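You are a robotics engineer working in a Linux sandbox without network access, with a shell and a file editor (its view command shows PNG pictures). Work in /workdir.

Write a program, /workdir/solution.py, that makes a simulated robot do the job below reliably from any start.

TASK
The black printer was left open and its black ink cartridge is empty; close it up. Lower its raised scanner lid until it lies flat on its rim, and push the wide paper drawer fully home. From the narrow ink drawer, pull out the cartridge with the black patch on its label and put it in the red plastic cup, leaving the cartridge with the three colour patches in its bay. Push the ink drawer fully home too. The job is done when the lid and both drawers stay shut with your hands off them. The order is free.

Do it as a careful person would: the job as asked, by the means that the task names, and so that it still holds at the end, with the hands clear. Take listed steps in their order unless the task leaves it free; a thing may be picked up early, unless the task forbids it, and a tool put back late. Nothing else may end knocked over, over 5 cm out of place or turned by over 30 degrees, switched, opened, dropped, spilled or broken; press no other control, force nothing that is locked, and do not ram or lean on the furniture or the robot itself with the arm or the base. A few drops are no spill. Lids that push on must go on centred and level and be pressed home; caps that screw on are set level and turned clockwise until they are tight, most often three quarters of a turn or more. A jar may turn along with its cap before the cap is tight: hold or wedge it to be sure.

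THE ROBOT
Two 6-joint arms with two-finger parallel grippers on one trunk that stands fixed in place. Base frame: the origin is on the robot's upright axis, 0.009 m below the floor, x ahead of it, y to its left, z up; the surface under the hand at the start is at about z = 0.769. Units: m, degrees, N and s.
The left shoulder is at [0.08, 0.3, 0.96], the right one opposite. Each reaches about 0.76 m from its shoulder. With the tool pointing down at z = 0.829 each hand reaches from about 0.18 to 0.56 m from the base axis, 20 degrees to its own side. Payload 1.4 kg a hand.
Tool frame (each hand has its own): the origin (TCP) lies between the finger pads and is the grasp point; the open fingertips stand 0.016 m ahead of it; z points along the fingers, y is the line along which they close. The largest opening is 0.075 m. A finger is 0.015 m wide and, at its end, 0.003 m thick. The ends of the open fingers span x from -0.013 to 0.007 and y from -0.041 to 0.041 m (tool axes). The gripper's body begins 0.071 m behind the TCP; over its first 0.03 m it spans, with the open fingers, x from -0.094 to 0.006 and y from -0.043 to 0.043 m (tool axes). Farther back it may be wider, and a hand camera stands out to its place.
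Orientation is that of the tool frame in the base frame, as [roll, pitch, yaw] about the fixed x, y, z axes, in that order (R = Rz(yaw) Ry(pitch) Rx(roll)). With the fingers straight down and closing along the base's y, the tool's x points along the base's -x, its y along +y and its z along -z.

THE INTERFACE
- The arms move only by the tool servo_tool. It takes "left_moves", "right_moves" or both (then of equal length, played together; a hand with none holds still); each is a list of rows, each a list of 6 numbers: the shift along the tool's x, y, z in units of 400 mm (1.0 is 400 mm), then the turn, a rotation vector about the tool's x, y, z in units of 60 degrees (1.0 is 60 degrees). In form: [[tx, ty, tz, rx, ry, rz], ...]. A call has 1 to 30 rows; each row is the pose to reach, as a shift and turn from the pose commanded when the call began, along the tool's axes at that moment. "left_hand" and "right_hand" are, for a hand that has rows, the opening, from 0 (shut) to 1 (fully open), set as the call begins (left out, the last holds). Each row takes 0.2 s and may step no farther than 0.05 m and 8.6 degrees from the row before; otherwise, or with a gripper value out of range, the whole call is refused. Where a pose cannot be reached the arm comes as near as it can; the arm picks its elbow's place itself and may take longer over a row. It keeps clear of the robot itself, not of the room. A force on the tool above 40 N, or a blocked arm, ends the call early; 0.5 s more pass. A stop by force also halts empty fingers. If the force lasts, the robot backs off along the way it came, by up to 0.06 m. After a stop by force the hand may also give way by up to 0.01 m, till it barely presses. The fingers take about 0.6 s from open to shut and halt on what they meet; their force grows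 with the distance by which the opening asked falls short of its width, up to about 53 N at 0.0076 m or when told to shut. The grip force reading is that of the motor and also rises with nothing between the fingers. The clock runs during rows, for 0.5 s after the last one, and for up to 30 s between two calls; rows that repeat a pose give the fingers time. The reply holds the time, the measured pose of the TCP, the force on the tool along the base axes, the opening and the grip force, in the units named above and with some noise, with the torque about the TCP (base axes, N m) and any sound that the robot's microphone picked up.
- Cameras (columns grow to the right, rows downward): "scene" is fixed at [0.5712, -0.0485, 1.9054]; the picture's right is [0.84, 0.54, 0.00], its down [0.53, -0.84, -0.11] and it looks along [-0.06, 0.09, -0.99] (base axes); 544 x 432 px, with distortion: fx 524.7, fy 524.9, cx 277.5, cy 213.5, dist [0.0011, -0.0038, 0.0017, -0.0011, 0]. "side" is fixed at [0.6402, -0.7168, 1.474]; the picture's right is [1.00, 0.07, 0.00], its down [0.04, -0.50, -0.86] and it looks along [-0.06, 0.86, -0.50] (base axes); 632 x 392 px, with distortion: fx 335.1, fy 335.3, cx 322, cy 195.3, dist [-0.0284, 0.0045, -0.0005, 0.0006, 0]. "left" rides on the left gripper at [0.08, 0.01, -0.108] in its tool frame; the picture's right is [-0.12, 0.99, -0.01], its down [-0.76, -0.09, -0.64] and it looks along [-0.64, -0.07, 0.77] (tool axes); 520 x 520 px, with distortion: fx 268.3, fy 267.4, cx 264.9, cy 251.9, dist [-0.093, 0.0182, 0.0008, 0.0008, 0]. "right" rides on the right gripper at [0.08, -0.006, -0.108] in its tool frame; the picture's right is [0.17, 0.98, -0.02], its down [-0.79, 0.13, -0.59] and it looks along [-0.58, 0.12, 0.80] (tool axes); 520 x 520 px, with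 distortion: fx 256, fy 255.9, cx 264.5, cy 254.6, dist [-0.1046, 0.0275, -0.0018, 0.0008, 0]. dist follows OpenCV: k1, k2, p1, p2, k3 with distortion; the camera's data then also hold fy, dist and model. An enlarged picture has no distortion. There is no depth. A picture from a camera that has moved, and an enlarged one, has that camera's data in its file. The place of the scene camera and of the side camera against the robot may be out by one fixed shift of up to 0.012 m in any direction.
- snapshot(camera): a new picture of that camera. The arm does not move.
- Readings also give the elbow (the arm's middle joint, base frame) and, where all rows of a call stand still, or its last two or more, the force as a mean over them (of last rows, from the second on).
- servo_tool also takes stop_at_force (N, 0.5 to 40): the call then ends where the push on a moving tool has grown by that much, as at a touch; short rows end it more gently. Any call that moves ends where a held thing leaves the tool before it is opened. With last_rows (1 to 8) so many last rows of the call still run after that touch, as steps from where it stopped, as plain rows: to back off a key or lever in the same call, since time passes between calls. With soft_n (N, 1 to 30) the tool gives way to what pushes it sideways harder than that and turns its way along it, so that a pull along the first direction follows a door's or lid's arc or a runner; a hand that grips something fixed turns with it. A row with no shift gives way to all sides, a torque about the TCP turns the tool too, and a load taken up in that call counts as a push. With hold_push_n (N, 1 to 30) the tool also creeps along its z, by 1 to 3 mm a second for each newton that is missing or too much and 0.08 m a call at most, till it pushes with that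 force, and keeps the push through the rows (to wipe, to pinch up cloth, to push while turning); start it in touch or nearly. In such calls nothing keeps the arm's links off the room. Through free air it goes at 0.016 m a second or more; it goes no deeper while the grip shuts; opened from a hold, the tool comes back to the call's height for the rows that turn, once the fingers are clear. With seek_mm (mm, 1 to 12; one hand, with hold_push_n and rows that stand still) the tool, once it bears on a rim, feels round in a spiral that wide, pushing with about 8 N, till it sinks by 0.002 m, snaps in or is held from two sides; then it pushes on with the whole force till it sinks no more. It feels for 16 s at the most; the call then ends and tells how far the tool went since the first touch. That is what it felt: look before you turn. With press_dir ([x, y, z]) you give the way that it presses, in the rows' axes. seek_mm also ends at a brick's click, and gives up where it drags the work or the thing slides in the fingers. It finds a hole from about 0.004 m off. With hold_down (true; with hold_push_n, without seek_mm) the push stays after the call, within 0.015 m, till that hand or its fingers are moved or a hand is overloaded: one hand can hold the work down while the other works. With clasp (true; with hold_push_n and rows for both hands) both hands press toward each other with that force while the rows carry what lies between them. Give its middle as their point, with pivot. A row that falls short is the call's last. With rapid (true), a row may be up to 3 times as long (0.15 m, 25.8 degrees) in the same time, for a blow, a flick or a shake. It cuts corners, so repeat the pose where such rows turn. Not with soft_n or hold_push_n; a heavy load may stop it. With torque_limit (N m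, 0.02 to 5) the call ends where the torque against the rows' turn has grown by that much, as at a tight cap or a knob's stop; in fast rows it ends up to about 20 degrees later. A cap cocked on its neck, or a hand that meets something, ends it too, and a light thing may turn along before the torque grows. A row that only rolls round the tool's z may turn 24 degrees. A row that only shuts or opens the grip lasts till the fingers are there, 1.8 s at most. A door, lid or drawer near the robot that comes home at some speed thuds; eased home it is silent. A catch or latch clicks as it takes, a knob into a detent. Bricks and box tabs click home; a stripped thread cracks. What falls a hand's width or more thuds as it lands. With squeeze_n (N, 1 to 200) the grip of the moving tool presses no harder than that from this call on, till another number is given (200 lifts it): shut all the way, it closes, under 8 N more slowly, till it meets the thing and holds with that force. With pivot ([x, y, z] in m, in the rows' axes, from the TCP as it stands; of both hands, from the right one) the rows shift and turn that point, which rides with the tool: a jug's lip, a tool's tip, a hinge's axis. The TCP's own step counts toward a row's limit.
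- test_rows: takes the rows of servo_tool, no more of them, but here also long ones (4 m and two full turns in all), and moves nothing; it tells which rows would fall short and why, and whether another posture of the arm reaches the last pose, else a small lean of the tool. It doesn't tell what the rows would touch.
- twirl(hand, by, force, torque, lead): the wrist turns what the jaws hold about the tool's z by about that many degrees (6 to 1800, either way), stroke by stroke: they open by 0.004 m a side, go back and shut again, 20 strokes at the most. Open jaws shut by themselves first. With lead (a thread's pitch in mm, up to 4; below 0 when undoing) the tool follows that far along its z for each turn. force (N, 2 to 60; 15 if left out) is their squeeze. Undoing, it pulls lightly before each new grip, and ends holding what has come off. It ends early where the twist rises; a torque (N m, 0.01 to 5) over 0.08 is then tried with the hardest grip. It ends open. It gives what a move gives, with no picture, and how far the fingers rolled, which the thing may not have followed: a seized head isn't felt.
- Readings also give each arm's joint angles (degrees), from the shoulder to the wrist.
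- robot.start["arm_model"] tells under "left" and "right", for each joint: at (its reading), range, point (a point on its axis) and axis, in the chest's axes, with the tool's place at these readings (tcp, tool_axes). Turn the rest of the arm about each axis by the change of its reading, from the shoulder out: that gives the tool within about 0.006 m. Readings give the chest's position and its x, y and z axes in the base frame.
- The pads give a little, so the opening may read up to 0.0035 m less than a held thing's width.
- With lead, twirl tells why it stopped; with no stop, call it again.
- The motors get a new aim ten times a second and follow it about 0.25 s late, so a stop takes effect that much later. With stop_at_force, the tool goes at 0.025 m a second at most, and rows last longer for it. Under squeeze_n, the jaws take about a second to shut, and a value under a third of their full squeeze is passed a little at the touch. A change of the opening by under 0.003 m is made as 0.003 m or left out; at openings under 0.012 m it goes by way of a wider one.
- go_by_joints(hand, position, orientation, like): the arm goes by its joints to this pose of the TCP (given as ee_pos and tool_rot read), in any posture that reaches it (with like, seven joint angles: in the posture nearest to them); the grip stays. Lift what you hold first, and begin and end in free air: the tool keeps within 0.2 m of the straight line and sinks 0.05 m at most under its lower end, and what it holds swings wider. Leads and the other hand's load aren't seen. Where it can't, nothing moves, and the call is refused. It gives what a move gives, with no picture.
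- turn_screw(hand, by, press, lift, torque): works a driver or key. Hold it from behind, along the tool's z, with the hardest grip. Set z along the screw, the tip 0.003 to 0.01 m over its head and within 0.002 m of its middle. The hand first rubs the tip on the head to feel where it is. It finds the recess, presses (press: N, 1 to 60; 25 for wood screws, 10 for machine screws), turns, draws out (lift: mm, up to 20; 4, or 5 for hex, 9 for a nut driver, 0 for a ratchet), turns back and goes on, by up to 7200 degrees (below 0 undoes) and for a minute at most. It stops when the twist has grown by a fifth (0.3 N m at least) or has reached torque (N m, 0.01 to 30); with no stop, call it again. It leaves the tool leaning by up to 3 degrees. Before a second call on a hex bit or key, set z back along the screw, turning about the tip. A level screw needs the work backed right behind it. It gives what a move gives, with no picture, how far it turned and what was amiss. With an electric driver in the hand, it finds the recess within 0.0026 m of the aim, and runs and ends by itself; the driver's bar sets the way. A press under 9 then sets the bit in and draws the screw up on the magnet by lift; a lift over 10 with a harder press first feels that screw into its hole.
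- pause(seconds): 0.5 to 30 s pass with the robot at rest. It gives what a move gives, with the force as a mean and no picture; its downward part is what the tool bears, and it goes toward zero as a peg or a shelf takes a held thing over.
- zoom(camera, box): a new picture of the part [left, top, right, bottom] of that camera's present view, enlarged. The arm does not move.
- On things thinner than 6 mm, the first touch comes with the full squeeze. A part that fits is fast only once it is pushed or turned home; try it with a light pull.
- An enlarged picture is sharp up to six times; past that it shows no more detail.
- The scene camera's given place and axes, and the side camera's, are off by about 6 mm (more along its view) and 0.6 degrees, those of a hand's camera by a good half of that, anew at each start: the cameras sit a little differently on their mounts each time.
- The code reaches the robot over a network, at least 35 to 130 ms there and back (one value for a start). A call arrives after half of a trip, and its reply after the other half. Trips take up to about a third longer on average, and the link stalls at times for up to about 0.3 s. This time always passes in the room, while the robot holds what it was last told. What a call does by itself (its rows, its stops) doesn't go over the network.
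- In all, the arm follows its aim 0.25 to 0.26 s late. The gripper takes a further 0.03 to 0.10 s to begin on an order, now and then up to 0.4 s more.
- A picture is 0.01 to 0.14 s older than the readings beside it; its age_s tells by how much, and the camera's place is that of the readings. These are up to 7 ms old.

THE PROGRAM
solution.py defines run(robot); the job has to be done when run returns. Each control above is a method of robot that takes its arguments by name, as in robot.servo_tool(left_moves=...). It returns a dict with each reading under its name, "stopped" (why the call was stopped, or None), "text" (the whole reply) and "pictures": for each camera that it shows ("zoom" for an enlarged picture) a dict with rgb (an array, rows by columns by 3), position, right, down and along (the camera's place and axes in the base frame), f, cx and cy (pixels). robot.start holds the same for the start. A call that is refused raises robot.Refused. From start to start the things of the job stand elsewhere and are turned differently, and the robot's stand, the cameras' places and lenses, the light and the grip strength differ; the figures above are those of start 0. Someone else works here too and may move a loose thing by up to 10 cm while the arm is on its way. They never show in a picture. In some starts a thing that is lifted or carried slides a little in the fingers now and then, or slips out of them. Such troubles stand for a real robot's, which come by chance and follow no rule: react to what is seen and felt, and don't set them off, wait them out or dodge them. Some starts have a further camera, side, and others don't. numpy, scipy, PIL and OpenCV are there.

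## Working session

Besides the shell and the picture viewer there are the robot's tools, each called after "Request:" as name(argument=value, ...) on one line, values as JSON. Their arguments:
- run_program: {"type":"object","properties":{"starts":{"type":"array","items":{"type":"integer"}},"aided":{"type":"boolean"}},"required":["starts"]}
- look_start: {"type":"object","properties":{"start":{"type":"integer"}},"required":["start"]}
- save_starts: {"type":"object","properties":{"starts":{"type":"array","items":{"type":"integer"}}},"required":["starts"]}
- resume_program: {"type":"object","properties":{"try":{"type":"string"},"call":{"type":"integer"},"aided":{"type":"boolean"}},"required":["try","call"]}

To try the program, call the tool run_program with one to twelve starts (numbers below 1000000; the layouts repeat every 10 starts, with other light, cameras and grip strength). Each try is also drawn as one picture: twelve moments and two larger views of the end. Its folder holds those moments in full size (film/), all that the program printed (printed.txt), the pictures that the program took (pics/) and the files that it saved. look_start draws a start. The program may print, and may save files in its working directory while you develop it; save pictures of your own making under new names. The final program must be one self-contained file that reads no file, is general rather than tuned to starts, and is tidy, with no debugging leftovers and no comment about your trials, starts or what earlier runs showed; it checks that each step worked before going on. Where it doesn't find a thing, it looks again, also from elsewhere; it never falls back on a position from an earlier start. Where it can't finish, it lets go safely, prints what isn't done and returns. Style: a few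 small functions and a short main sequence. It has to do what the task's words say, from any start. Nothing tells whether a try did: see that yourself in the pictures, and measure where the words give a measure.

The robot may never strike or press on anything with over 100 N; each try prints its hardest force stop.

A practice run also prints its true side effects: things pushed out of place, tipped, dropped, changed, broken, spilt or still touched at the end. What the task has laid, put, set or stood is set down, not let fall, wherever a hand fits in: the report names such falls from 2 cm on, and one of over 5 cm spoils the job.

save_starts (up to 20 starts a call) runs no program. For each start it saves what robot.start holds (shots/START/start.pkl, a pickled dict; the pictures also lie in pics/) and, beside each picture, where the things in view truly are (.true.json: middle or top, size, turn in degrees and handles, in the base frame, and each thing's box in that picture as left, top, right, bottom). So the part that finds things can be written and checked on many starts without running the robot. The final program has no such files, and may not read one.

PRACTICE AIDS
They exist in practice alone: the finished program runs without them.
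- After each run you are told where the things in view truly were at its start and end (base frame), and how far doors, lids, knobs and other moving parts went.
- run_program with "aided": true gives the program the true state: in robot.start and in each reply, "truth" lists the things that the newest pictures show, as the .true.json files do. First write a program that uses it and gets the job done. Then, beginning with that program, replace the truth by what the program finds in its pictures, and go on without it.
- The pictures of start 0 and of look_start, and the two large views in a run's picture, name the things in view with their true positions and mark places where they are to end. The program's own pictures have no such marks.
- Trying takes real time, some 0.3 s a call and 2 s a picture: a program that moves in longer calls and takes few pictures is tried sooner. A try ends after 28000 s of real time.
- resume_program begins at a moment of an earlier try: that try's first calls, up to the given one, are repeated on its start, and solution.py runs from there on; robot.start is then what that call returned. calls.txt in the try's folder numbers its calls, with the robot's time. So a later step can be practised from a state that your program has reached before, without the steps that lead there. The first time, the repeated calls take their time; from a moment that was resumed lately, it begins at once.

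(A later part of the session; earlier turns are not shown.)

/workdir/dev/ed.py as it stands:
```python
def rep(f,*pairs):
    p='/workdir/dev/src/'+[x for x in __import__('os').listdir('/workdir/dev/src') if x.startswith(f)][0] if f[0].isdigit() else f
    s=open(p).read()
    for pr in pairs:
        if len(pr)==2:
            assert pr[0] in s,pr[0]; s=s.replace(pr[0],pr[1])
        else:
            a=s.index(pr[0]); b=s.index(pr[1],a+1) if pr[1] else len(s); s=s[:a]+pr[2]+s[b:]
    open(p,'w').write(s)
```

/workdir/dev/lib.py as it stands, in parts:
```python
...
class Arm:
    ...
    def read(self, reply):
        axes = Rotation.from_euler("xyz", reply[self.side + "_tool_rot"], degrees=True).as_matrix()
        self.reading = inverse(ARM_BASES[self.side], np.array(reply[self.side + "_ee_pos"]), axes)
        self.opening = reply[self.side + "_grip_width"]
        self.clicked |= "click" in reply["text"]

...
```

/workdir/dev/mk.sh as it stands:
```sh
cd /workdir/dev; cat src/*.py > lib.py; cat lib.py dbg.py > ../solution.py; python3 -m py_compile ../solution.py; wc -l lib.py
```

Request:
run_program(starts=[91,92,94,96,98,99], aided=true)

```text
start 91: the program ran to its end; ended at 207 s after 124 calls; force stops 0; side effects: none; picture: runs/039_start91/film.png
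truly, at the start (base frame, m): printer scanner lid middle [0.735, 0.192, 0.979], turned to 28.5 degrees (shut 0.0, open 70.0); printer paper drawer middle [0.616, 0.189, 0.775], slid to 0.08 (shut 0.0, open 0.29); black ink cartridge middle [0.519, 0.046, 0.808], turned -89.0 degrees; plastic cup middle [0.396, -0.27, 0.799], turned 66.0 degrees; printer ink drawer middle [0.523, 0.031, 0.797], slid to 0.0932 (shut 0.0, open 0.1); printer power key middle [0.532, 0.3, 0.872], slid to -0.0 (shut 0.0, open 0.003); printer copy key middle [0.532, 0.272, 0.872], slid to -0.0 (shut 0.0, open 0.003); printer photo key middle [0.533, 0.244, 0.872], slid to -0.0 (shut 0.0, open 0.003); printer scan key middle [0.534, 0.216, 0.872], slid to -0.0 (shut 0.0, open 0.003); printer test page key middle [0.534, 0.188, 0.872], slid to -0.0 (shut 0.0, open 0.003); printer head clean key middle [0.535, 0.16, 0.872], slid to -0.0 (shut 0.0, open 0.003); power adapter middle [0.344, 0.439, 0.686], turned 155.0 degrees; stack of copy paper middle [0.624, 0.19, 0.779], turned -89.0 degrees; statement envelope middle [0.651, -0.36, 0.766], turned -52.0 degrees; black tape roll middle [0.452, 0.524, 0.688], turned -177.0 degrees; printer output tray middle [0.678, 0.191, 0.8], slid to 0.0 (shut 0.0, open 0.15)
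truly, at the end (base frame, m): printer scanner lid middle [0.715, 0.192, 0.901], turned to -0.0 degrees (shut 0.0, open 70.0); printer paper drawer middle [0.696, 0.191, 0.775], slid to 0.0 (shut 0.0, open 0.29); black ink cartridge middle [0.396, -0.269, 0.812], turned -153.0 degrees; plastic cup middle [0.396, -0.27, 0.799], turned 66.0 degrees; printer ink drawer middle [0.617, 0.033, 0.797], slid to 0.0 (shut 0.0, open 0.1); printer power key middle [0.532, 0.3, 0.872], slid to -0.0 (shut 0.0, open 0.003); printer copy key middle [0.532, 0.272, 0.872], slid to -0.0 (shut 0.0, open 0.003); printer photo key middle [0.533, 0.244, 0.872], slid to -0.0 (shut 0.0, open 0.003); printer scan key middle [0.534, 0.216, 0.872], slid to -0.0 (shut 0.0, open 0.003); printer test page key middle [0.534, 0.188, 0.872], slid to -0.0 (shut 0.0, open 0.003); printer head clean key middle [0.535, 0.16, 0.872], slid to -0.0 (shut 0.0, open 0.003)
truly, parts that move: printer scanner lid turns from 0 (shut) to 70 (open) degrees: 28.5 at the start, -0 to 28.5 on the way, -0 at the end; printer paper drawer slides from 0 (shut) to 290 (open) mm: 80 at the start, -0 to 80 on the way, 0 at the end; printer ink drawer slides from 0 (shut) to 100 (open) mm: 93.2 at the start, -0 to 94.6 on the way, 0 at the end; printer power key slides from 0 (shut) to 3 (open) mm: -0 at the start, -0 to -0 on the way, -0 at the end; printer copy key slides from 0 (shut) to 3 (open) mm: -0 at the start, -0 to -0 on the way, -0 at the end; printer photo key slides from 0 (shut) to 3 (open) mm: -0 at the start, -0 to -0 on the way, -0 at the end; printer scan key slides from 0 (shut) to 3 (open) mm: -0 at the start, -0 to -0 on the way, -0 at the end; printer test page key slides from 0 (shut) to 3 (open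) mm: -0 at the start, -0 to -0 on the way, -0 at the end
The printer is closed up and the cartridge is in the cup.

start 92: the program ran to its end; ended at 216 s after 130 calls; force stops 0; side effects: none; picture: runs/039_start92/film.png
truly, at the start (base frame, m): printer scanner lid middle [0.759, 0.171, 0.983], turned to 30.0 degrees (shut 0.0, open 70.0); printer paper drawer middle [0.638, 0.182, 0.775], slid to 0.08 (shut 0.0, open 0.29); black ink cartridge middle [0.525, 0.051, 0.808], turned -96.0 degrees; plastic cup middle [0.33, -0.215, 0.799], turned -56.0 degrees; printer ink drawer middle [0.527, 0.035, 0.797], slid to 0.0933 (shut 0.0, open 0.1); printer copy key middle [0.565, 0.274, 0.872], slid to -0.0 (shut 0.0, open 0.003); printer power key middle [0.568, 0.302, 0.872], slid to -0.0 (shut 0.0, open 0.003); printer photo key middle [0.562, 0.246, 0.872], slid to -0.0 (shut 0.0, open 0.003); printer scan key middle [0.56, 0.218, 0.872], slid to -0.0 (shut 0.0, open 0.003); printer test page key middle [0.557, 0.19, 0.872], slid to -0.0 (shut 0.0, open 0.003); printer head clean key middle [0.554, 0.162, 0.872], slid to -0.0 (shut 0.0, open 0.003); power adapter middle [0.35, 0.451, 0.707], turned -124.0 degrees; perforated monitor riser middle [0.673, -0.303, 0.821], turned -103.0 degrees; stack of copy paper middle [0.646, 0.182, 0.779], turned -96.0 degrees; colour ink cartridge middle [0.522, 0.021, 0.808], turned -96.0 degrees; statement envelope middle [0.7, -0.339, 0.766], turned -53.0 degrees
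truly, at the end (base frame, m): printer scanner lid middle [0.737, 0.173, 0.901], turned to -0.0 degrees (shut 0.0, open 70.0); printer paper drawer middle [0.718, 0.175, 0.775], slid to 0.0 (shut 0.0, open 0.29); black ink cartridge middle [0.333, -0.212, 0.818], turned -170.0 degrees; plastic cup middle [0.332, -0.212, 0.799], turned -54.0 degrees; printer ink drawer middle [0.62, 0.027, 0.797], slid to 0.0 (shut 0.0, open 0.1); printer copy key middle [0.565, 0.274, 0.872], slid to -0.0 (shut 0.0, open 0.003); printer photo key middle [0.562, 0.246, 0.872], slid to -0.0 (shut 0.0, open 0.003); printer power key middle [0.568, 0.302, 0.872], slid to -0.0 (shut 0.0, open 0.003); printer scan key middle [0.56, 0.218, 0.872], slid to -0.0 (shut 0.0, open 0.003); printer test page key middle [0.557, 0.19, 0.872], slid to -0.0 (shut 0.0, open 0.003); printer head clean key middle [0.554, 0.162, 0.872], slid to -0.0 (shut 0.0, open 0.003)
truly, parts that move: printer scanner lid turns from 0 (shut) to 70 (open) degrees: 30 at the start, -0 to 30 on the way, -0 at the end; printer paper drawer slides from 0 (shut) to 290 (open) mm: 80 at the start, -0 to 80 on the way, 0 at the end; printer ink drawer slides from 0 (shut) to 100 (open) mm: 93.3 at the start, -0 to 98.1 on the way, 0 at the end; printer copy key slides from 0 (shut) to 3 (open) mm: -0 at the start, -0 to -0 on the way, -0 at the end; printer power key slides from 0 (shut) to 3 (open) mm: -0 at the start, -0 to -0 on the way, -0 at the end; printer photo key slides from 0 (shut) to 3 (open) mm: -0 at the start, -0 to -0 on the way, -0 at the end; printer scan key slides from 0 (shut) to 3 (open) mm: -0 at the start, -0 to -0 on the way, -0 at the end; printer test page key slides from 0 (shut) to 3 (open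) mm: -0 at the start, -0 to -0 on the way, -0 at the end
The printer is closed up and the cartridge is in the cup.

start 94: the program ran to its end; ended at 208 s after 128 calls; force stops 0; side effects: none; picture: runs/039_start94/film.png
truly, at the start (base frame, m): printer scanner lid middle [0.815, 0.096, 0.97], turned to 30.0 degrees (shut 0.0, open 70.0); printer paper drawer middle [0.694, 0.107, 0.763], slid to 0.08 (shut 0.0, open 0.29); black ink cartridge middle [0.582, -0.025, 0.796], turned -95.0 degrees; plastic cup middle [0.469, -0.156, 0.787], turned -142.0 degrees; printer ink drawer middle [0.585, -0.04, 0.785], slid to 0.0929 (shut 0.0, open 0.1); printer power key middle [0.623, 0.226, 0.86], slid to -0.0 (shut 0.0, open 0.003); power adapter middle [0.457, 0.397, 0.673], turned 133.0 degrees; printer copy key middle [0.621, 0.198, 0.86], slid to -0.0 (shut 0.0, open 0.003); printer photo key middle [0.618, 0.17, 0.86], slid to -0.0 (shut 0.0, open 0.003); printer scan key middle [0.615, 0.143, 0.86], slid to -0.0 (shut 0.0, open 0.003); printer test page key middle [0.613, 0.115, 0.86], slid to -0.0 (shut 0.0, open 0.003); printer head clean key middle [0.61, 0.087, 0.86], slid to -0.0 (shut 0.0, open 0.003); black tape roll middle [0.57, 0.458, 0.676], turned -4.0 degrees; colour ink cartridge middle [0.579, -0.055, 0.796], turned -95.0 degrees; perforated monitor riser middle [0.714, -0.394, 0.808], turned -78.0 degrees; statement envelope middle [0.69, -0.405, 0.754], turned -105.0 degrees
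truly, at the end (base frame, m): printer scanner lid middle [0.793, 0.098, 0.889], turned to -0.0 degrees (shut 0.0, open 70.0); printer paper drawer middle [0.774, 0.1, 0.763], slid to 0.0 (shut 0.0, open 0.29); black ink cartridge middle [0.469, -0.157, 0.811], turned -141.0 degrees; plastic cup middle [0.469, -0.157, 0.787], turned -143.0 degrees; printer ink drawer middle [0.677, -0.049, 0.785], slid to 0.0 (shut 0.0, open 0.1)
truly, parts that move: printer scanner lid turns from 0 (shut) to 70 (open) degrees: 30 at the start, -0 to 30 on the way, -0 at the end; printer paper drawer slides from 0 (shut) to 290 (open) mm: 80 at the start, 0 to 80 on the way, 0 at the end; printer ink drawer slides from 0 (shut) to 100 (open) mm: 92.9 at the start, -0 to 100 on the way, 0 at the end; printer power key slides from 0 (shut) to 3 (open) mm: -0 at the start, -0 to -0 on the way, -0 at the end; printer copy key slides from 0 (shut) to 3 (open) mm: -0 at the start, -0 to -0 on the way, -0 at the end; printer photo key slides from 0 (shut) to 3 (open) mm: -0 at the start, -0 to -0 on the way, -0 at the end; printer scan key slides from 0 (shut) to 3 (open) mm: -0 at the start, -0 to -0 on the way, -0 at the end; printer test page key slides from 0 (shut) to 3 (open) mm: -0 at the start, -0 to -0 on the way, -0 at the end
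The printer is closed up and the cartridge is in the cup.

start 96: the program ran to its end; ended at 228 s after 137 calls; force stops 0; side effects: none; picture: runs/039_start96/film.png
truly, at the start (base frame, m): printer scanner lid middle [0.849, 0.1, 0.983], turned to 32.2 degrees (shut 0.0, open 70.0); printer paper drawer middle [0.725, 0.114, 0.77], slid to 0.08 (shut 0.0, open 0.29); black ink cartridge middle [0.602, -0.014, 0.803], turned 83.0 degrees; plastic cup middle [0.562, -0.233, 0.795], turned 107.0 degrees; printer ink drawer middle [0.605, -0.03, 0.793], slid to 0.1 (shut 0.0, open 0.1); power adapter middle [0.475, 0.409, 0.681], turned 172.0 degrees; printer power key middle [0.656, 0.235, 0.867], slid to -0.0 (shut 0.0, open 0.003); printer copy key middle [0.653, 0.207, 0.867], slid to -0.0 (shut 0.0, open 0.003); printer photo key middle [0.65, 0.179, 0.867], slid to -0.0 (shut 0.0, open 0.003); printer scan key middle [0.647, 0.152, 0.867], slid to -0.0 (shut 0.0, open 0.003); printer test page key middle [0.644, 0.124, 0.867], slid to -0.0 (shut 0.0, open 0.003); printer head clean key middle [0.64, 0.096, 0.867], slid to -0.0 (shut 0.0, open 0.003); colour ink cartridge middle [0.599, -0.044, 0.803], turned -97.0 degrees; black tape roll middle [0.608, 0.468, 0.682], turned -5.0 degrees; wooden plaque middle [0.499, 0.576, 0.672], turned -101.0 degrees; perforated monitor riser middle [0.735, -0.467, 0.814], turned -104.0 degrees
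truly, at the end (base frame, m): printer scanner lid middle [0.823, 0.103, 0.897], turned to -0.0 degrees (shut 0.0, open 70.0); printer paper drawer middle [0.804, 0.105, 0.77], slid to 0.0 (shut 0.0, open 0.29); black ink cartridge middle [0.559, -0.234, 0.814], turned 105.0 degrees; plastic cup middle [0.559, -0.234, 0.795], turned 107.0 degrees; printer ink drawer middle [0.704, -0.041, 0.793], slid to 0.0 (shut 0.0, open 0.1)
truly, parts that move: printer scanner lid turns from 0 (shut) to 70 (open) degrees: 32.2 at the start, -0 to 32.2 on the way, -0 at the end; printer paper drawer slides from 0 (shut) to 290 (open) mm: 80 at the start, -0 to 80 on the way, 0 at the end; printer ink drawer slides from 0 (shut) to 100 (open) mm: 100 at the start, -0 to 100 on the way, 0 at the end; printer power key slides from 0 (shut) to 3 (open) mm: -0 at the start, -0 to -0 on the way, -0 at the end; printer copy key slides from 0 (shut) to 3 (open) mm: -0 at the start, -0 to -0 on the way, -0 at the end; printer photo key slides from 0 (shut) to 3 (open) mm: -0 at the start, -0 to -0 on the way, -0 at the end; printer scan key slides from 0 (shut) to 3 (open) mm: -0 at the start, -0 to -0 on the way, -0 at the end; printer test page key slides from 0 (shut) to 3 (open) mm: -0 at the start, -0 to -0 on the way, -0 at the end
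The printer is closed up and the cartridge is in the cup.

start 98: the program ran to its end; ended at 204 s after 121 calls; force stops 0; side effects: none; picture: runs/039_start98/film.png
truly, at the start (base frame, m): printer scanner lid middle [0.383, 0.735, 0.991], turned to 34.2 degrees (shut 0.0, open 70.0); printer paper drawer middle [0.301, 0.637, 0.773], slid to 0.08 (shut 0.0, open 0.29); black ink cartridge middle [0.341, 0.464, 0.806], turned 140.0 degrees; plastic cup middle [0.398, 0.233, 0.797], turned 151.0 degrees; printer ink drawer middle [0.356, 0.457, 0.796], slid to 0.1 (shut 0.0, open 0.1); colour ink cartridge middle [0.365, 0.444, 0.806], turned -40.0 degrees; printer head clean key middle [0.27, 0.556, 0.87], slid to -0.0 (shut 0.0, open 0.003); printer test page key middle [0.249, 0.574, 0.87], slid to -0.0 (shut 0.0, open 0.003); printer scan key middle [0.227, 0.592, 0.87], slid to -0.0 (shut 0.0, open 0.003); desk pencil drawer middle [0.646, 0.163, 0.694], slid to 0.0 (shut 0.0, open 0.28); printer photo key middle [0.206, 0.61, 0.87], slid to -0.0 (shut 0.0, open 0.003); stack of copy paper middle [0.306, 0.643, 0.777], turned -40.0 degrees; perforated monitor riser middle [0.781, 0.325, 0.818], turned -30.0 degrees; printer copy key middle [0.184, 0.628, 0.87], slid to -0.0 (shut 0.0, open 0.003); printer power key middle [0.163, 0.646, 0.87], slid to -0.0 (shut 0.0, open 0.003); statement envelope middle [0.803, 0.347, 0.764], turned -40.0 degrees
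truly, at the end (base frame, m): printer scanner lid middle [0.365, 0.713, 0.9], turned to -0.0 degrees (shut 0.0, open 70.0); printer paper drawer middle [0.353, 0.698, 0.773], slid to 0.0 (shut 0.0, open 0.29); black ink cartridge middle [0.396, 0.232, 0.823], turned 130.0 degrees; plastic cup middle [0.396, 0.232, 0.797], turned 151.0 degrees; printer ink drawer middle [0.42, 0.534, 0.796], slid to 0.0 (shut 0.0, open 0.1); printer head clean key middle [0.27, 0.556, 0.87], slid to -0.0 (shut 0.0, open 0.003); printer test page key middle [0.249, 0.574, 0.87], slid to -0.0 (shut 0.0, open 0.003); printer scan key middle [0.227, 0.592, 0.87], slid to -0.0 (shut 0.0, open 0.003); printer photo key middle [0.206, 0.61, 0.87], slid to -0.0 (shut 0.0, open 0.003); printer copy key middle [0.184, 0.628, 0.87], slid to -0.0 (shut 0.0, open 0.003); colour ink cartridge middle [0.429, 0.521, 0.806], turned -40.0 degrees; printer power key middle [0.163, 0.646, 0.87], slid to -0.0 (shut 0.0, open 0.003)
truly, parts that move: printer scanner lid turns from 0 (shut) to 70 (open) degrees: 34.2 at the start, -0 to 34.2 on the way, -0 at the end; printer paper drawer slides from 0 (shut) to 290 (open) mm: 80 at the start, -0 to 80 on the way, 0 at the end; printer ink drawer slides from 0 (shut) to 100 (open) mm: 100 at the start, -0 to 100 on the way, 0 at the end; printer head clean key slides from 0 (shut) to 3 (open) mm: -0 at the start, -0 to -0 on the way, -0 at the end; printer test page key slides from 0 (shut) to 3 (open) mm: -0 at the start, -0 to -0 on the way, -0 at the end; printer scan key slides from 0 (shut) to 3 (open) mm: -0 at the start, -0 to -0 on the way, -0 at the end; desk pencil drawer slides from 0 (shut) to 280 (open) mm: 0 at the start, 0 to 0 on the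 way, 0 at the end; printer photo key slides from 0 (shut) to 3 (open) mm: -0 at the start, -0 to -0 on the way, -0 at the end
The printer is closed up and the cartridge is in the cup.

start 99: the program ran to its end; ended at 213 s after 128 calls; force stops 0; side effects: none; picture: runs/039_start99/film.png
truly, at the start (base frame, m): printer scanner lid middle [0.817, -0.041, 0.965], turned to 25.1 degrees (shut 0.0, open 70.0); printer paper drawer middle [0.739, 0.044, 0.769], slid to 0.08 (shut 0.0, open 0.29); black ink cartridge middle [0.562, 0.027, 0.802], turned 43.0 degrees; plastic cup middle [0.346, -0.123, 0.795], turned -28.0 degrees; printer ink drawer middle [0.554, 0.013, 0.791], slid to 0.1 (shut 0.0, open 0.1); perforated monitor riser middle [0.438, -0.355, 0.812], turned -121.0 degrees; statement envelope middle [0.393, -0.413, 0.76], turned -155.0 degrees; printer cord middle [0.606, -0.509, 0.767]; colour ink cartridge middle [0.54, 0.006, 0.802], turned -137.0 degrees; printer head clean key middle [0.663, 0.085, 0.866], slid to -0.0 (shut 0.0, open 0.003); printer test page key middle [0.683, 0.104, 0.866], slid to -0.0 (shut 0.0, open 0.003); printer scan key middle [0.704, 0.123, 0.866], slid to -0.0 (shut 0.0, open 0.003); printer photo key middle [0.725, 0.142, 0.866], slid to -0.0 (shut 0.0, open 0.003); printer copy key middle [0.745, 0.161, 0.866], slid to -0.0 (shut 0.0, open 0.003); printer power key middle [0.766, 0.18, 0.866], slid to -0.0 (shut 0.0, open 0.003); power adapter middle [0.722, 0.433, 0.704], turned -80.0 degrees
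truly, at the end (base frame, m): printer scanner lid middle [0.806, -0.029, 0.896], turned to -0.0 degrees (shut 0.0, open 70.0); printer paper drawer middle [0.793, -0.015, 0.769], slid to 0.0 (shut 0.0, open 0.29); black ink cartridge middle [0.346, -0.12, 0.816], turned 34.0 degrees; plastic cup middle [0.346, -0.12, 0.795], turned -30.0 degrees; printer ink drawer middle [0.622, -0.06, 0.791], slid to 0.0 (shut 0.0, open 0.1); perforated monitor riser middle [0.438, -0.355, 0.812], turned -121.0 degrees; statement envelope middle [0.393, -0.413, 0.76], turned -155.0 degrees
truly, parts that move: printer scanner lid turns from 0 (shut) to 70 (open) degrees: 25.1 at the start, -0 to 25.1 on the way, -0 at the end; printer paper drawer slides from 0 (shut) to 290 (open) mm: 80 at the start, 0 to 80 on the way, 0 at the end; printer ink drawer slides from 0 (shut) to 100 (open) mm: 100 at the start, -0 to 100 on the way, 0 at the end; printer head clean key slides from 0 (shut) to 3 (open) mm: -0 at the start, -0 to -0 on the way, -0 at the end; printer test page key slides from 0 (shut) to 3 (open) mm: -0 at the start, -0 to -0 on the way, -0 at the end; printer scan key slides from 0 (shut) to 3 (open) mm: -0 at the start, -0 to -0 on the way, -0 at the end; printer photo key slides from 0 (shut) to 3 (open) mm: -0 at the start, -0 to -0 on the way, -0 at the end; printer copy key slides from 0 (shut) to 3 (open) mm: -0 at the start, -0 to -0 on the way, -0 at the end
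The printer is closed up and the cartridge is in the cup.
```

```bash
cd /workdir/dev; python3 summ.py 039; for d in ../runs/039_*; do echo $d $(grep '^  lid' $d/out.txt); done
```

```text
== 039_start91 The printer is closed up and the cartridge is in the cup.
   38l pull z46[3 4 -14 2 21] 46l put_ z107[5 3 -19 2 21] | cup 1[-170 -455 34]
    click F1.0 [-7 -165 55]  click F2.2 [-16 -98 16]  click F11.3 [21 141 139]
== 039_start92 The printer is closed up and the cartridge is in the cup.
   39l pull z44[3 3 -14 2 21] | cup 1[-208 -425 34] 57[-208 -421 34]
    click F1.8 [-2 -164 57]  click F2.5 [-11 100 15]  click F7.9 [21 27 146]
== 039_start94 The printer is closed up and the cartridge is in the cup.
   38l pull z43[1 2 -16 1 21] | cup 1[-140 -283 34]
    click F1.2 [-4 -160 57]  click F2.5 [-16 -96 15]  click F7.1 [21 135 139]
== 039_start96 The printer is closed up and the cartridge is in the cup.
   38r pull z44[-2 0 -13 1 21] | cup 1[-62 -364 35] 57[-65 -365 35]
    click F1.5 [-7 -156 53]  click F1.8 [-14 99 16]  click F10.5 [22 84 142]
== 039_start98 The printer is closed up and the cartridge is in the cup.
   37l pull z52[0 2 -14 2 21] | cup 1[-188 -333 34]
    click F1.2 [-4 -162 53]  click F1.3 [-16 96 14]  click F5.0 [22 -97 149]
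== 039_start99 The printer is closed up and the cartridge is in the cup.
   38l pull z45[-3 -1 -15 2 21] | cup 1[-83 -402 36] 56[-86 -401 36]
    click F1.7 [-1 -163 56]  click F1.8 [-16 -98 19]  click F8.5 [22 -160 138]
../runs/039_start91 lid 27.0
../runs/039_start92 lid 29.0
../runs/039_start94 lid 29.0
../runs/039_start96 lid 31.0
../runs/039_start98 lid 34.0
../runs/039_start99 lid 25.0
```

```bash
cd /workdir/dev && python3 - <<'E'
from ed import rep
rep('60',('''            return angle
''','''            return angle + 1  # rather too high than too low
'''))
E
sh mk.sh; awk 'length>120' lib.py; python3 - <<'E'
import ast,re,collections
s=open('/workdir/dev/lib.py').read(); t=ast.parse(s); W=collections.Counter(re.findall(r'[A-Za-z_]\w*',s))
for n in ast.walk(t):
    if isinstance(n,(ast.FunctionDef,ast.ClassDef)) and W[n.name]<2: print('unused',n.name)
    if isinstance(n,ast.Name) and isinstance(n.ctx,ast.Store) and W[n.id]<2: print('unused',n.id)
    if isinstance(n,ast.Attribute) and isinstance(n.ctx,ast.Store) and W[n.attr]<2: print('unused attr',n.attr)
    if isinstance(n,ast.FunctionDef):
        st={m.id for m in ast.walk(n) if isinstance(m,ast.Name) and isinstance(m.ctx,ast.Store)}|{a.arg for a in n.args.args}
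        ld={m.id for m in ast.walk(n) if isinstance(m,ast.Name) and isinstance(m.ctx,ast.Load)}
        if st-ld-{'_'}: print(n.name,st-ld-{'_'})
print(sorted(((n.end_lineno-n.lineno+1,n.name) for n in ast.walk(t) if isinstance(n,ast.FunctionDef)),reverse=True)[:6])
E
grep -n -i -E 'truth|open\(|pickle|start [0-9]|trial|debug|layout' lib.py; cp lib.py ../solution.py; cp -r src src_v40
```

```text
1360 lib.py
unused run
[(24, 'shut'), (24, 'pick_up'), (24, 'clearance'), (22, 'send'), (22, 'press_home'), (21, 'match_front')]
```

Request:
run_program(starts=[1000,2311,3422,4533,5644])

```text
start 1000: the program ran to its end; ended at 224 s after 133 calls; force stops 0; side effects: none; picture: runs/040_start1000/film.png
truly, at the start (base frame, m): printer scanner lid middle [0.826, 0.171, 0.982], turned to 28.0 degrees (shut 0.0, open 70.0); printer paper drawer middle [0.707, 0.168, 0.779], slid to 0.08 (shut 0.0, open 0.29); black ink cartridge middle [0.606, 0.025, 0.812], turned 91.0 degrees; plastic cup middle [0.565, -0.203, 0.803], turned 39.0 degrees; printer ink drawer middle [0.611, 0.009, 0.802], slid to 0.0966 (shut 0.0, open 0.1); power adapter middle [0.401, 0.422, 0.707], turned -103.0 degrees; printer power key middle [0.623, 0.278, 0.876], slid to -0.0 (shut 0.0, open 0.003); printer copy key middle [0.623, 0.25, 0.876], slid to -0.0 (shut 0.0, open 0.003); printer photo key middle [0.624, 0.222, 0.876], slid to -0.0 (shut 0.0, open 0.003); printer scan key middle [0.625, 0.194, 0.876], slid to -0.0 (shut 0.0, open 0.003); printer test page key middle [0.625, 0.167, 0.876], slid to -0.0 (shut 0.0, open 0.003); printer head clean key middle [0.626, 0.139, 0.876], slid to -0.0 (shut 0.0, open 0.003); black tape roll middle [0.544, 0.503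, 0.692], turned 3.0 degrees; stack of copy paper middle [0.715, 0.168, 0.784], turned -89.0 degrees; wooden plaque middle [0.421, 0.595, 0.681], turned -93.0 degrees; colour ink cartridge middle [0.607, -0.006, 0.812], turned -89.0 degrees
truly, at the end (base frame, m): printer scanner lid middle [0.806, 0.17, 0.906], turned to -0.0 degrees (shut 0.0, open 70.0); printer paper drawer middle [0.787, 0.17, 0.779], slid to 0.0 (shut 0.0, open 0.29); black ink cartridge middle [0.568, -0.203, 0.825], turned 102.0 degrees; plastic cup middle [0.567, -0.203, 0.803], turned 37.0 degrees; printer ink drawer middle [0.708, 0.012, 0.802], slid to 0.0 (shut 0.0, open 0.1)
truly, parts that move: printer scanner lid turns from 0 (shut) to 70 (open) degrees: 28 at the start, -0 to 28 on the way, -0 at the end; printer paper drawer slides from 0 (shut) to 290 (open) mm: 80 at the start, -0 to 80 on the way, 0 at the end; printer ink drawer slides from 0 (shut) to 100 (open) mm: 96.6 at the start, 0 to 100 on the way, 0 at the end; printer power key slides from 0 (shut) to 3 (open) mm: -0 at the start, -0 to -0 on the way, -0 at the end; printer copy key slides from 0 (shut) to 3 (open) mm: -0 at the start, -0 to -0 on the way, -0 at the end; printer photo key slides from 0 (shut) to 3 (open) mm: -0 at the start, -0 to -0 on the way, -0 at the end; printer scan key slides from 0 (shut) to 3 (open) mm: -0 at the start, -0 to -0 on the way, -0 at the end; printer test page key slides from 0 (shut) to 3 (open) mm: -0 at the start, -0 to -0 on the way, -0 at the end
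The printer is closed up and the cartridge is in the cup.

start 2311: the program ran to its end; ended at 217 s after 125 calls; force stops 0; side effects: none; picture: runs/040_start2311/film.png
truly, at the start (base frame, m): printer scanner lid middle [0.735, 0.192, 0.979], turned to 28.5 degrees (shut 0.0, open 70.0); printer paper drawer middle [0.616, 0.189, 0.775], slid to 0.08 (shut 0.0, open 0.29); black ink cartridge middle [0.519, 0.046, 0.808], turned -89.0 degrees; plastic cup middle [0.396, -0.27, 0.799], turned 66.0 degrees; printer ink drawer middle [0.523, 0.031, 0.797], slid to 0.0932 (shut 0.0, open 0.1); printer power key middle [0.532, 0.3, 0.872], slid to -0.0 (shut 0.0, open 0.003); printer copy key middle [0.532, 0.272, 0.872], slid to -0.0 (shut 0.0, open 0.003); printer photo key middle [0.533, 0.244, 0.872], slid to -0.0 (shut 0.0, open 0.003); printer scan key middle [0.534, 0.216, 0.872], slid to -0.0 (shut 0.0, open 0.003); printer test page key middle [0.534, 0.188, 0.872], slid to -0.0 (shut 0.0, open 0.003); printer head clean key middle [0.535, 0.16, 0.872], slid to -0.0 (shut 0.0, open 0.003); power adapter middle [0.344, 0.439, 0.686], turned 155.0 degrees; stack of copy paper middle [0.624, 0.19, 0.779], turned -89.0 degrees; statement envelope middle [0.651, -0.36, 0.766], turned -52.0 degrees; black tape roll middle [0.452, 0.524, 0.688], turned -177.0 degrees; printer output tray middle [0.678, 0.191, 0.8], slid to 0.0 (shut 0.0, open 0.15)
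truly, at the end (base frame, m): printer scanner lid middle [0.715, 0.192, 0.901], turned to -0.0 degrees (shut 0.0, open 70.0); printer paper drawer middle [0.696, 0.191, 0.775], slid to 0.0 (shut 0.0, open 0.29); black ink cartridge middle [0.396, -0.27, 0.812], turned -153.0 degrees; plastic cup middle [0.396, -0.269, 0.799], turned 66.0 degrees; printer ink drawer middle [0.617, 0.033, 0.797], slid to 0.0 (shut 0.0, open 0.1); printer power key middle [0.532, 0.3, 0.872], slid to -0.0 (shut 0.0, open 0.003); printer copy key middle [0.532, 0.272, 0.872], slid to -0.0 (shut 0.0, open 0.003); printer photo key middle [0.533, 0.244, 0.872], slid to -0.0 (shut 0.0, open 0.003); printer scan key middle [0.534, 0.216, 0.872], slid to -0.0 (shut 0.0, open 0.003); printer test page key middle [0.534, 0.188, 0.872], slid to -0.0 (shut 0.0, open 0.003); printer head clean key middle [0.535, 0.16, 0.872], slid to -0.0 (shut 0.0, open 0.003)
truly, parts that move: printer scanner lid turns from 0 (shut) to 70 (open) degrees: 28.5 at the start, -0 to 28.5 on the way, -0 at the end; printer paper drawer slides from 0 (shut) to 290 (open) mm: 80 at the start, -0 to 80 on the way, 0 at the end; printer ink drawer slides from 0 (shut) to 100 (open) mm: 93.2 at the start, -0 to 93.6 on the way, 0 at the end; printer power key slides from 0 (shut) to 3 (open) mm: -0 at the start, -0 to -0 on the way, -0 at the end; printer copy key slides from 0 (shut) to 3 (open) mm: -0 at the start, -0 to -0 on the way, -0 at the end; printer photo key slides from 0 (shut) to 3 (open) mm: -0 at the start, -0 to -0 on the way, -0 at the end; printer scan key slides from 0 (shut) to 3 (open) mm: -0 at the start, -0 to -0 on the way, -0 at the end; printer test page key slides from 0 (shut) to 3 (open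) mm: -0 at the start, -0 to -0 on the way, -0 at the end
The printer is closed up and the cartridge is in the cup.

start 3422: the program ran to its end; ended at 210 s after 126 calls; force stops 0; side effects: none; picture: runs/040_start3422/film.png
truly, at the start (base frame, m): printer scanner lid middle [0.759, 0.171, 0.983], turned to 30.0 degrees (shut 0.0, open 70.0); printer paper drawer middle [0.638, 0.182, 0.775], slid to 0.08 (shut 0.0, open 0.29); black ink cartridge middle [0.525, 0.051, 0.808], turned -96.0 degrees; plastic cup middle [0.33, -0.215, 0.799], turned -56.0 degrees; printer ink drawer middle [0.527, 0.035, 0.797], slid to 0.0933 (shut 0.0, open 0.1); printer copy key middle [0.565, 0.274, 0.872], slid to -0.0 (shut 0.0, open 0.003); printer power key middle [0.568, 0.302, 0.872], slid to -0.0 (shut 0.0, open 0.003); printer photo key middle [0.562, 0.246, 0.872], slid to -0.0 (shut 0.0, open 0.003); printer scan key middle [0.56, 0.218, 0.872], slid to -0.0 (shut 0.0, open 0.003); printer test page key middle [0.557, 0.19, 0.872], slid to -0.0 (shut 0.0, open 0.003); printer head clean key middle [0.554, 0.162, 0.872], slid to -0.0 (shut 0.0, open 0.003); power adapter middle [0.35, 0.451, 0.707], turned -124.0 degrees; perforated monitor riser middle [0.673, -0.303, 0.821], turned -103.0 degrees; stack of copy paper middle [0.646, 0.182, 0.779], turned -96.0 degrees; colour ink cartridge middle [0.522, 0.021, 0.808], turned -96.0 degrees; statement envelope middle [0.7, -0.339, 0.766], turned -53.0 degrees
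truly, at the end (base frame, m): printer scanner lid middle [0.737, 0.173, 0.901], turned to 0.0 degrees (shut 0.0, open 70.0); printer paper drawer middle [0.718, 0.175, 0.775], slid to 0.0 (shut 0.0, open 0.29); black ink cartridge middle [0.328, -0.214, 0.818], turned -170.0 degrees; plastic cup middle [0.328, -0.213, 0.799], turned -55.0 degrees; printer ink drawer middle [0.62, 0.027, 0.797], slid to 0.0 (shut 0.0, open 0.1); printer copy key middle [0.565, 0.274, 0.872], slid to -0.0 (shut 0.0, open 0.003); printer photo key middle [0.562, 0.246, 0.872], slid to -0.0 (shut 0.0, open 0.003); printer power key middle [0.568, 0.302, 0.872], slid to -0.0 (shut 0.0, open 0.003); printer scan key middle [0.56, 0.218, 0.872], slid to -0.0 (shut 0.0, open 0.003); printer test page key middle [0.557, 0.19, 0.872], slid to -0.0 (shut 0.0, open 0.003); printer head clean key middle [0.554, 0.162, 0.872], slid to -0.0 (shut 0.0, open 0.003)
truly, parts that move: printer scanner lid turns from 0 (shut) to 70 (open) degrees: 30 at the start, 0 to 30 on the way, 0 at the end; printer paper drawer slides from 0 (shut) to 290 (open) mm: 80 at the start, -0 to 80 on the way, 0 at the end; printer ink drawer slides from 0 (shut) to 100 (open) mm: 93.3 at the start, -0 to 98.6 on the way, 0 at the end; printer copy key slides from 0 (shut) to 3 (open) mm: -0 at the start, -0 to -0 on the way, -0 at the end; printer power key slides from 0 (shut) to 3 (open) mm: -0 at the start, -0 to -0 on the way, -0 at the end; printer photo key slides from 0 (shut) to 3 (open) mm: -0 at the start, -0 to -0 on the way, -0 at the end; printer scan key slides from 0 (shut) to 3 (open) mm: -0 at the start, -0 to -0 on the way, -0 at the end; printer test page key slides from 0 (shut) to 3 (open) mm: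 -0 at the start, -0 to -0 on the way, -0 at the end
The printer is closed up and the cartridge is in the cup.

start 4533: the program ran to its end; ended at 202 s after 120 calls; force stops 0; side effects: none; picture: runs/040_start4533/film.png
truly, at the start (base frame, m): printer scanner lid middle [0.704, 0.101, 0.976], turned to 27.1 degrees (shut 0.0, open 70.0); printer paper drawer middle [0.587, 0.098, 0.776], slid to 0.08 (shut 0.0, open 0.29); black ink cartridge middle [0.487, -0.046, 0.809], turned 92.0 degrees; plastic cup middle [0.318, -0.129, 0.8], turned 23.0 degrees; printer ink drawer middle [0.492, -0.061, 0.798], slid to 0.0961 (shut 0.0, open 0.1); printer power key middle [0.502, 0.208, 0.873], slid to -0.0 (shut 0.0, open 0.003); printer copy key middle [0.503, 0.18, 0.873], slid to -0.0 (shut 0.0, open 0.003); printer photo key middle [0.503, 0.152, 0.873], slid to -0.0 (shut 0.0, open 0.003); printer scan key middle [0.504, 0.124, 0.873], slid to -0.0 (shut 0.0, open 0.003); power adapter middle [0.298, 0.364, 0.709], turned -110.0 degrees; printer test page key middle [0.505, 0.096, 0.873], slid to -0.0 (shut 0.0, open 0.003); black tape roll middle [0.421, 0.432, 0.688], turned 3.0 degrees; colour ink cartridge middle [0.488, -0.077, 0.809], turned -88.0 degrees; printer head clean key middle [0.506, 0.068, 0.873], slid to -0.0 (shut 0.0, open 0.003); statement envelope middle [0.61, -0.434, 0.767], turned -131.0 degrees; stack of copy paper middle [0.594, 0.098, 0.78], turned -88.0 degrees
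truly, at the end (base frame, m): printer scanner lid middle [0.685, 0.101, 0.902], turned to -0.0 degrees (shut 0.0, open 70.0); printer paper drawer middle [0.667, 0.1, 0.776], slid to 0.0 (shut 0.0, open 0.29); black ink cartridge middle [0.319, -0.13, 0.817], turned 11.0 degrees; plastic cup middle [0.318, -0.129, 0.8], turned 24.0 degrees; printer ink drawer middle [0.588, -0.059, 0.798], slid to 0.0 (shut 0.0, open 0.1); printer power key middle [0.502, 0.208, 0.873], slid to -0.0 (shut 0.0, open 0.003); printer copy key middle [0.503, 0.18, 0.873], slid to -0.0 (shut 0.0, open 0.003); printer photo key middle [0.503, 0.152, 0.873], slid to -0.0 (shut 0.0, open 0.003); printer scan key middle [0.504, 0.124, 0.873], slid to -0.0 (shut 0.0, open 0.003); printer test page key middle [0.505, 0.096, 0.873], slid to -0.0 (shut 0.0, open 0.003); printer head clean key middle [0.506, 0.068, 0.873], slid to -0.0 (shut 0.0, open 0.003); power adapter middle [0.298, 0.364, 0.709], turned -110.0 degrees
truly, parts that move: printer scanner lid turns from 0 (shut) to 70 (open) degrees: 27.1 at the start, -0 to 27.1 on the way, -0 at the end; printer paper drawer slides from 0 (shut) to 290 (open) mm: 80 at the start, -0 to 80 on the way, 0 at the end; printer ink drawer slides from 0 (shut) to 100 (open) mm: 96.1 at the start, -0 to 96.6 on the way, 0 at the end; printer power key slides from 0 (shut) to 3 (open) mm: -0 at the start, -0 to -0 on the way, -0 at the end; printer copy key slides from 0 (shut) to 3 (open) mm: -0 at the start, -0 to -0 on the way, -0 at the end; printer photo key slides from 0 (shut) to 3 (open) mm: -0 at the start, -0 to -0 on the way, -0 at the end; printer scan key slides from 0 (shut) to 3 (open) mm: -0 at the start, -0 to -0 on the way, -0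 at the end; printer test page key slides from 0 (shut) to 3 (open) mm: -0 at the start, -0 to -0 on the way, -0 at the end
The printer is closed up and the cartridge is in the cup.

start 5644: the program ran to its end; ended at 210 s after 133 calls; force stops 0; side effects: none; picture: runs/040_start5644/film.png
truly, at the start (base frame, m): printer scanner lid middle [0.815, 0.096, 0.97], turned to 30.0 degrees (shut 0.0, open 70.0); printer paper drawer middle [0.694, 0.107, 0.763], slid to 0.08 (shut 0.0, open 0.29); black ink cartridge middle [0.582, -0.025, 0.796], turned -95.0 degrees; plastic cup middle [0.469, -0.156, 0.787], turned -142.0 degrees; printer ink drawer middle [0.585, -0.04, 0.785], slid to 0.0929 (shut 0.0, open 0.1); printer power key middle [0.623, 0.226, 0.86], slid to -0.0 (shut 0.0, open 0.003); power adapter middle [0.457, 0.397, 0.673], turned 133.0 degrees; printer copy key middle [0.621, 0.198, 0.86], slid to -0.0 (shut 0.0, open 0.003); printer photo key middle [0.618, 0.17, 0.86], slid to -0.0 (shut 0.0, open 0.003); printer scan key middle [0.615, 0.143, 0.86], slid to -0.0 (shut 0.0, open 0.003); printer test page key middle [0.613, 0.115, 0.86], slid to -0.0 (shut 0.0, open 0.003); printer head clean key middle [0.61, 0.087, 0.86], slid to -0.0 (shut 0.0, open 0.003); black tape roll middle [0.57, 0.458, 0.676], turned -4.0 degrees; colour ink cartridge middle [0.579, -0.055, 0.796], turned -95.0 degrees; perforated monitor riser middle [0.714, -0.394, 0.808], turned -78.0 degrees; statement envelope middle [0.69, -0.405, 0.754], turned -105.0 degrees
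truly, at the end (base frame, m): printer scanner lid middle [0.793, 0.098, 0.889], turned to -0.0 degrees (shut 0.0, open 70.0); printer paper drawer middle [0.774, 0.1, 0.763], slid to 0.0 (shut 0.0, open 0.29); black ink cartridge middle [0.47, -0.156, 0.81], turned -140.0 degrees; plastic cup middle [0.469, -0.156, 0.787], turned -142.0 degrees; printer ink drawer middle [0.677, -0.049, 0.785], slid to 0.0 (shut 0.0, open 0.1)
truly, parts that move: printer scanner lid turns from 0 (shut) to 70 (open) degrees: 30 at the start, -0 to 30 on the way, -0 at the end; printer paper drawer slides from 0 (shut) to 290 (open) mm: 80 at the start, -0 to 80 on the way, 0 at the end; printer ink drawer slides from 0 (shut) to 100 (open) mm: 92.9 at the start, -0 to 100 on the way, 0 at the end; printer power key slides from 0 (shut) to 3 (open) mm: -0 at the start, -0 to -0 on the way, -0 at the end; printer copy key slides from 0 (shut) to 3 (open) mm: -0 at the start, -0 to -0 on the way, -0 at the end; printer photo key slides from 0 (shut) to 3 (open) mm: -0 at the start, -0 to -0 on the way, -0 at the end; printer scan key slides from 0 (shut) to 3 (open) mm: -0 at the start, -0 to -0 on the way, -0 at the end; printer test page key slides from 0 (shut) to 3 (open) mm: -0 at the start, -0 to -0 on the way, -0 at the end
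The printer is closed up and the cartridge is in the cup.
```

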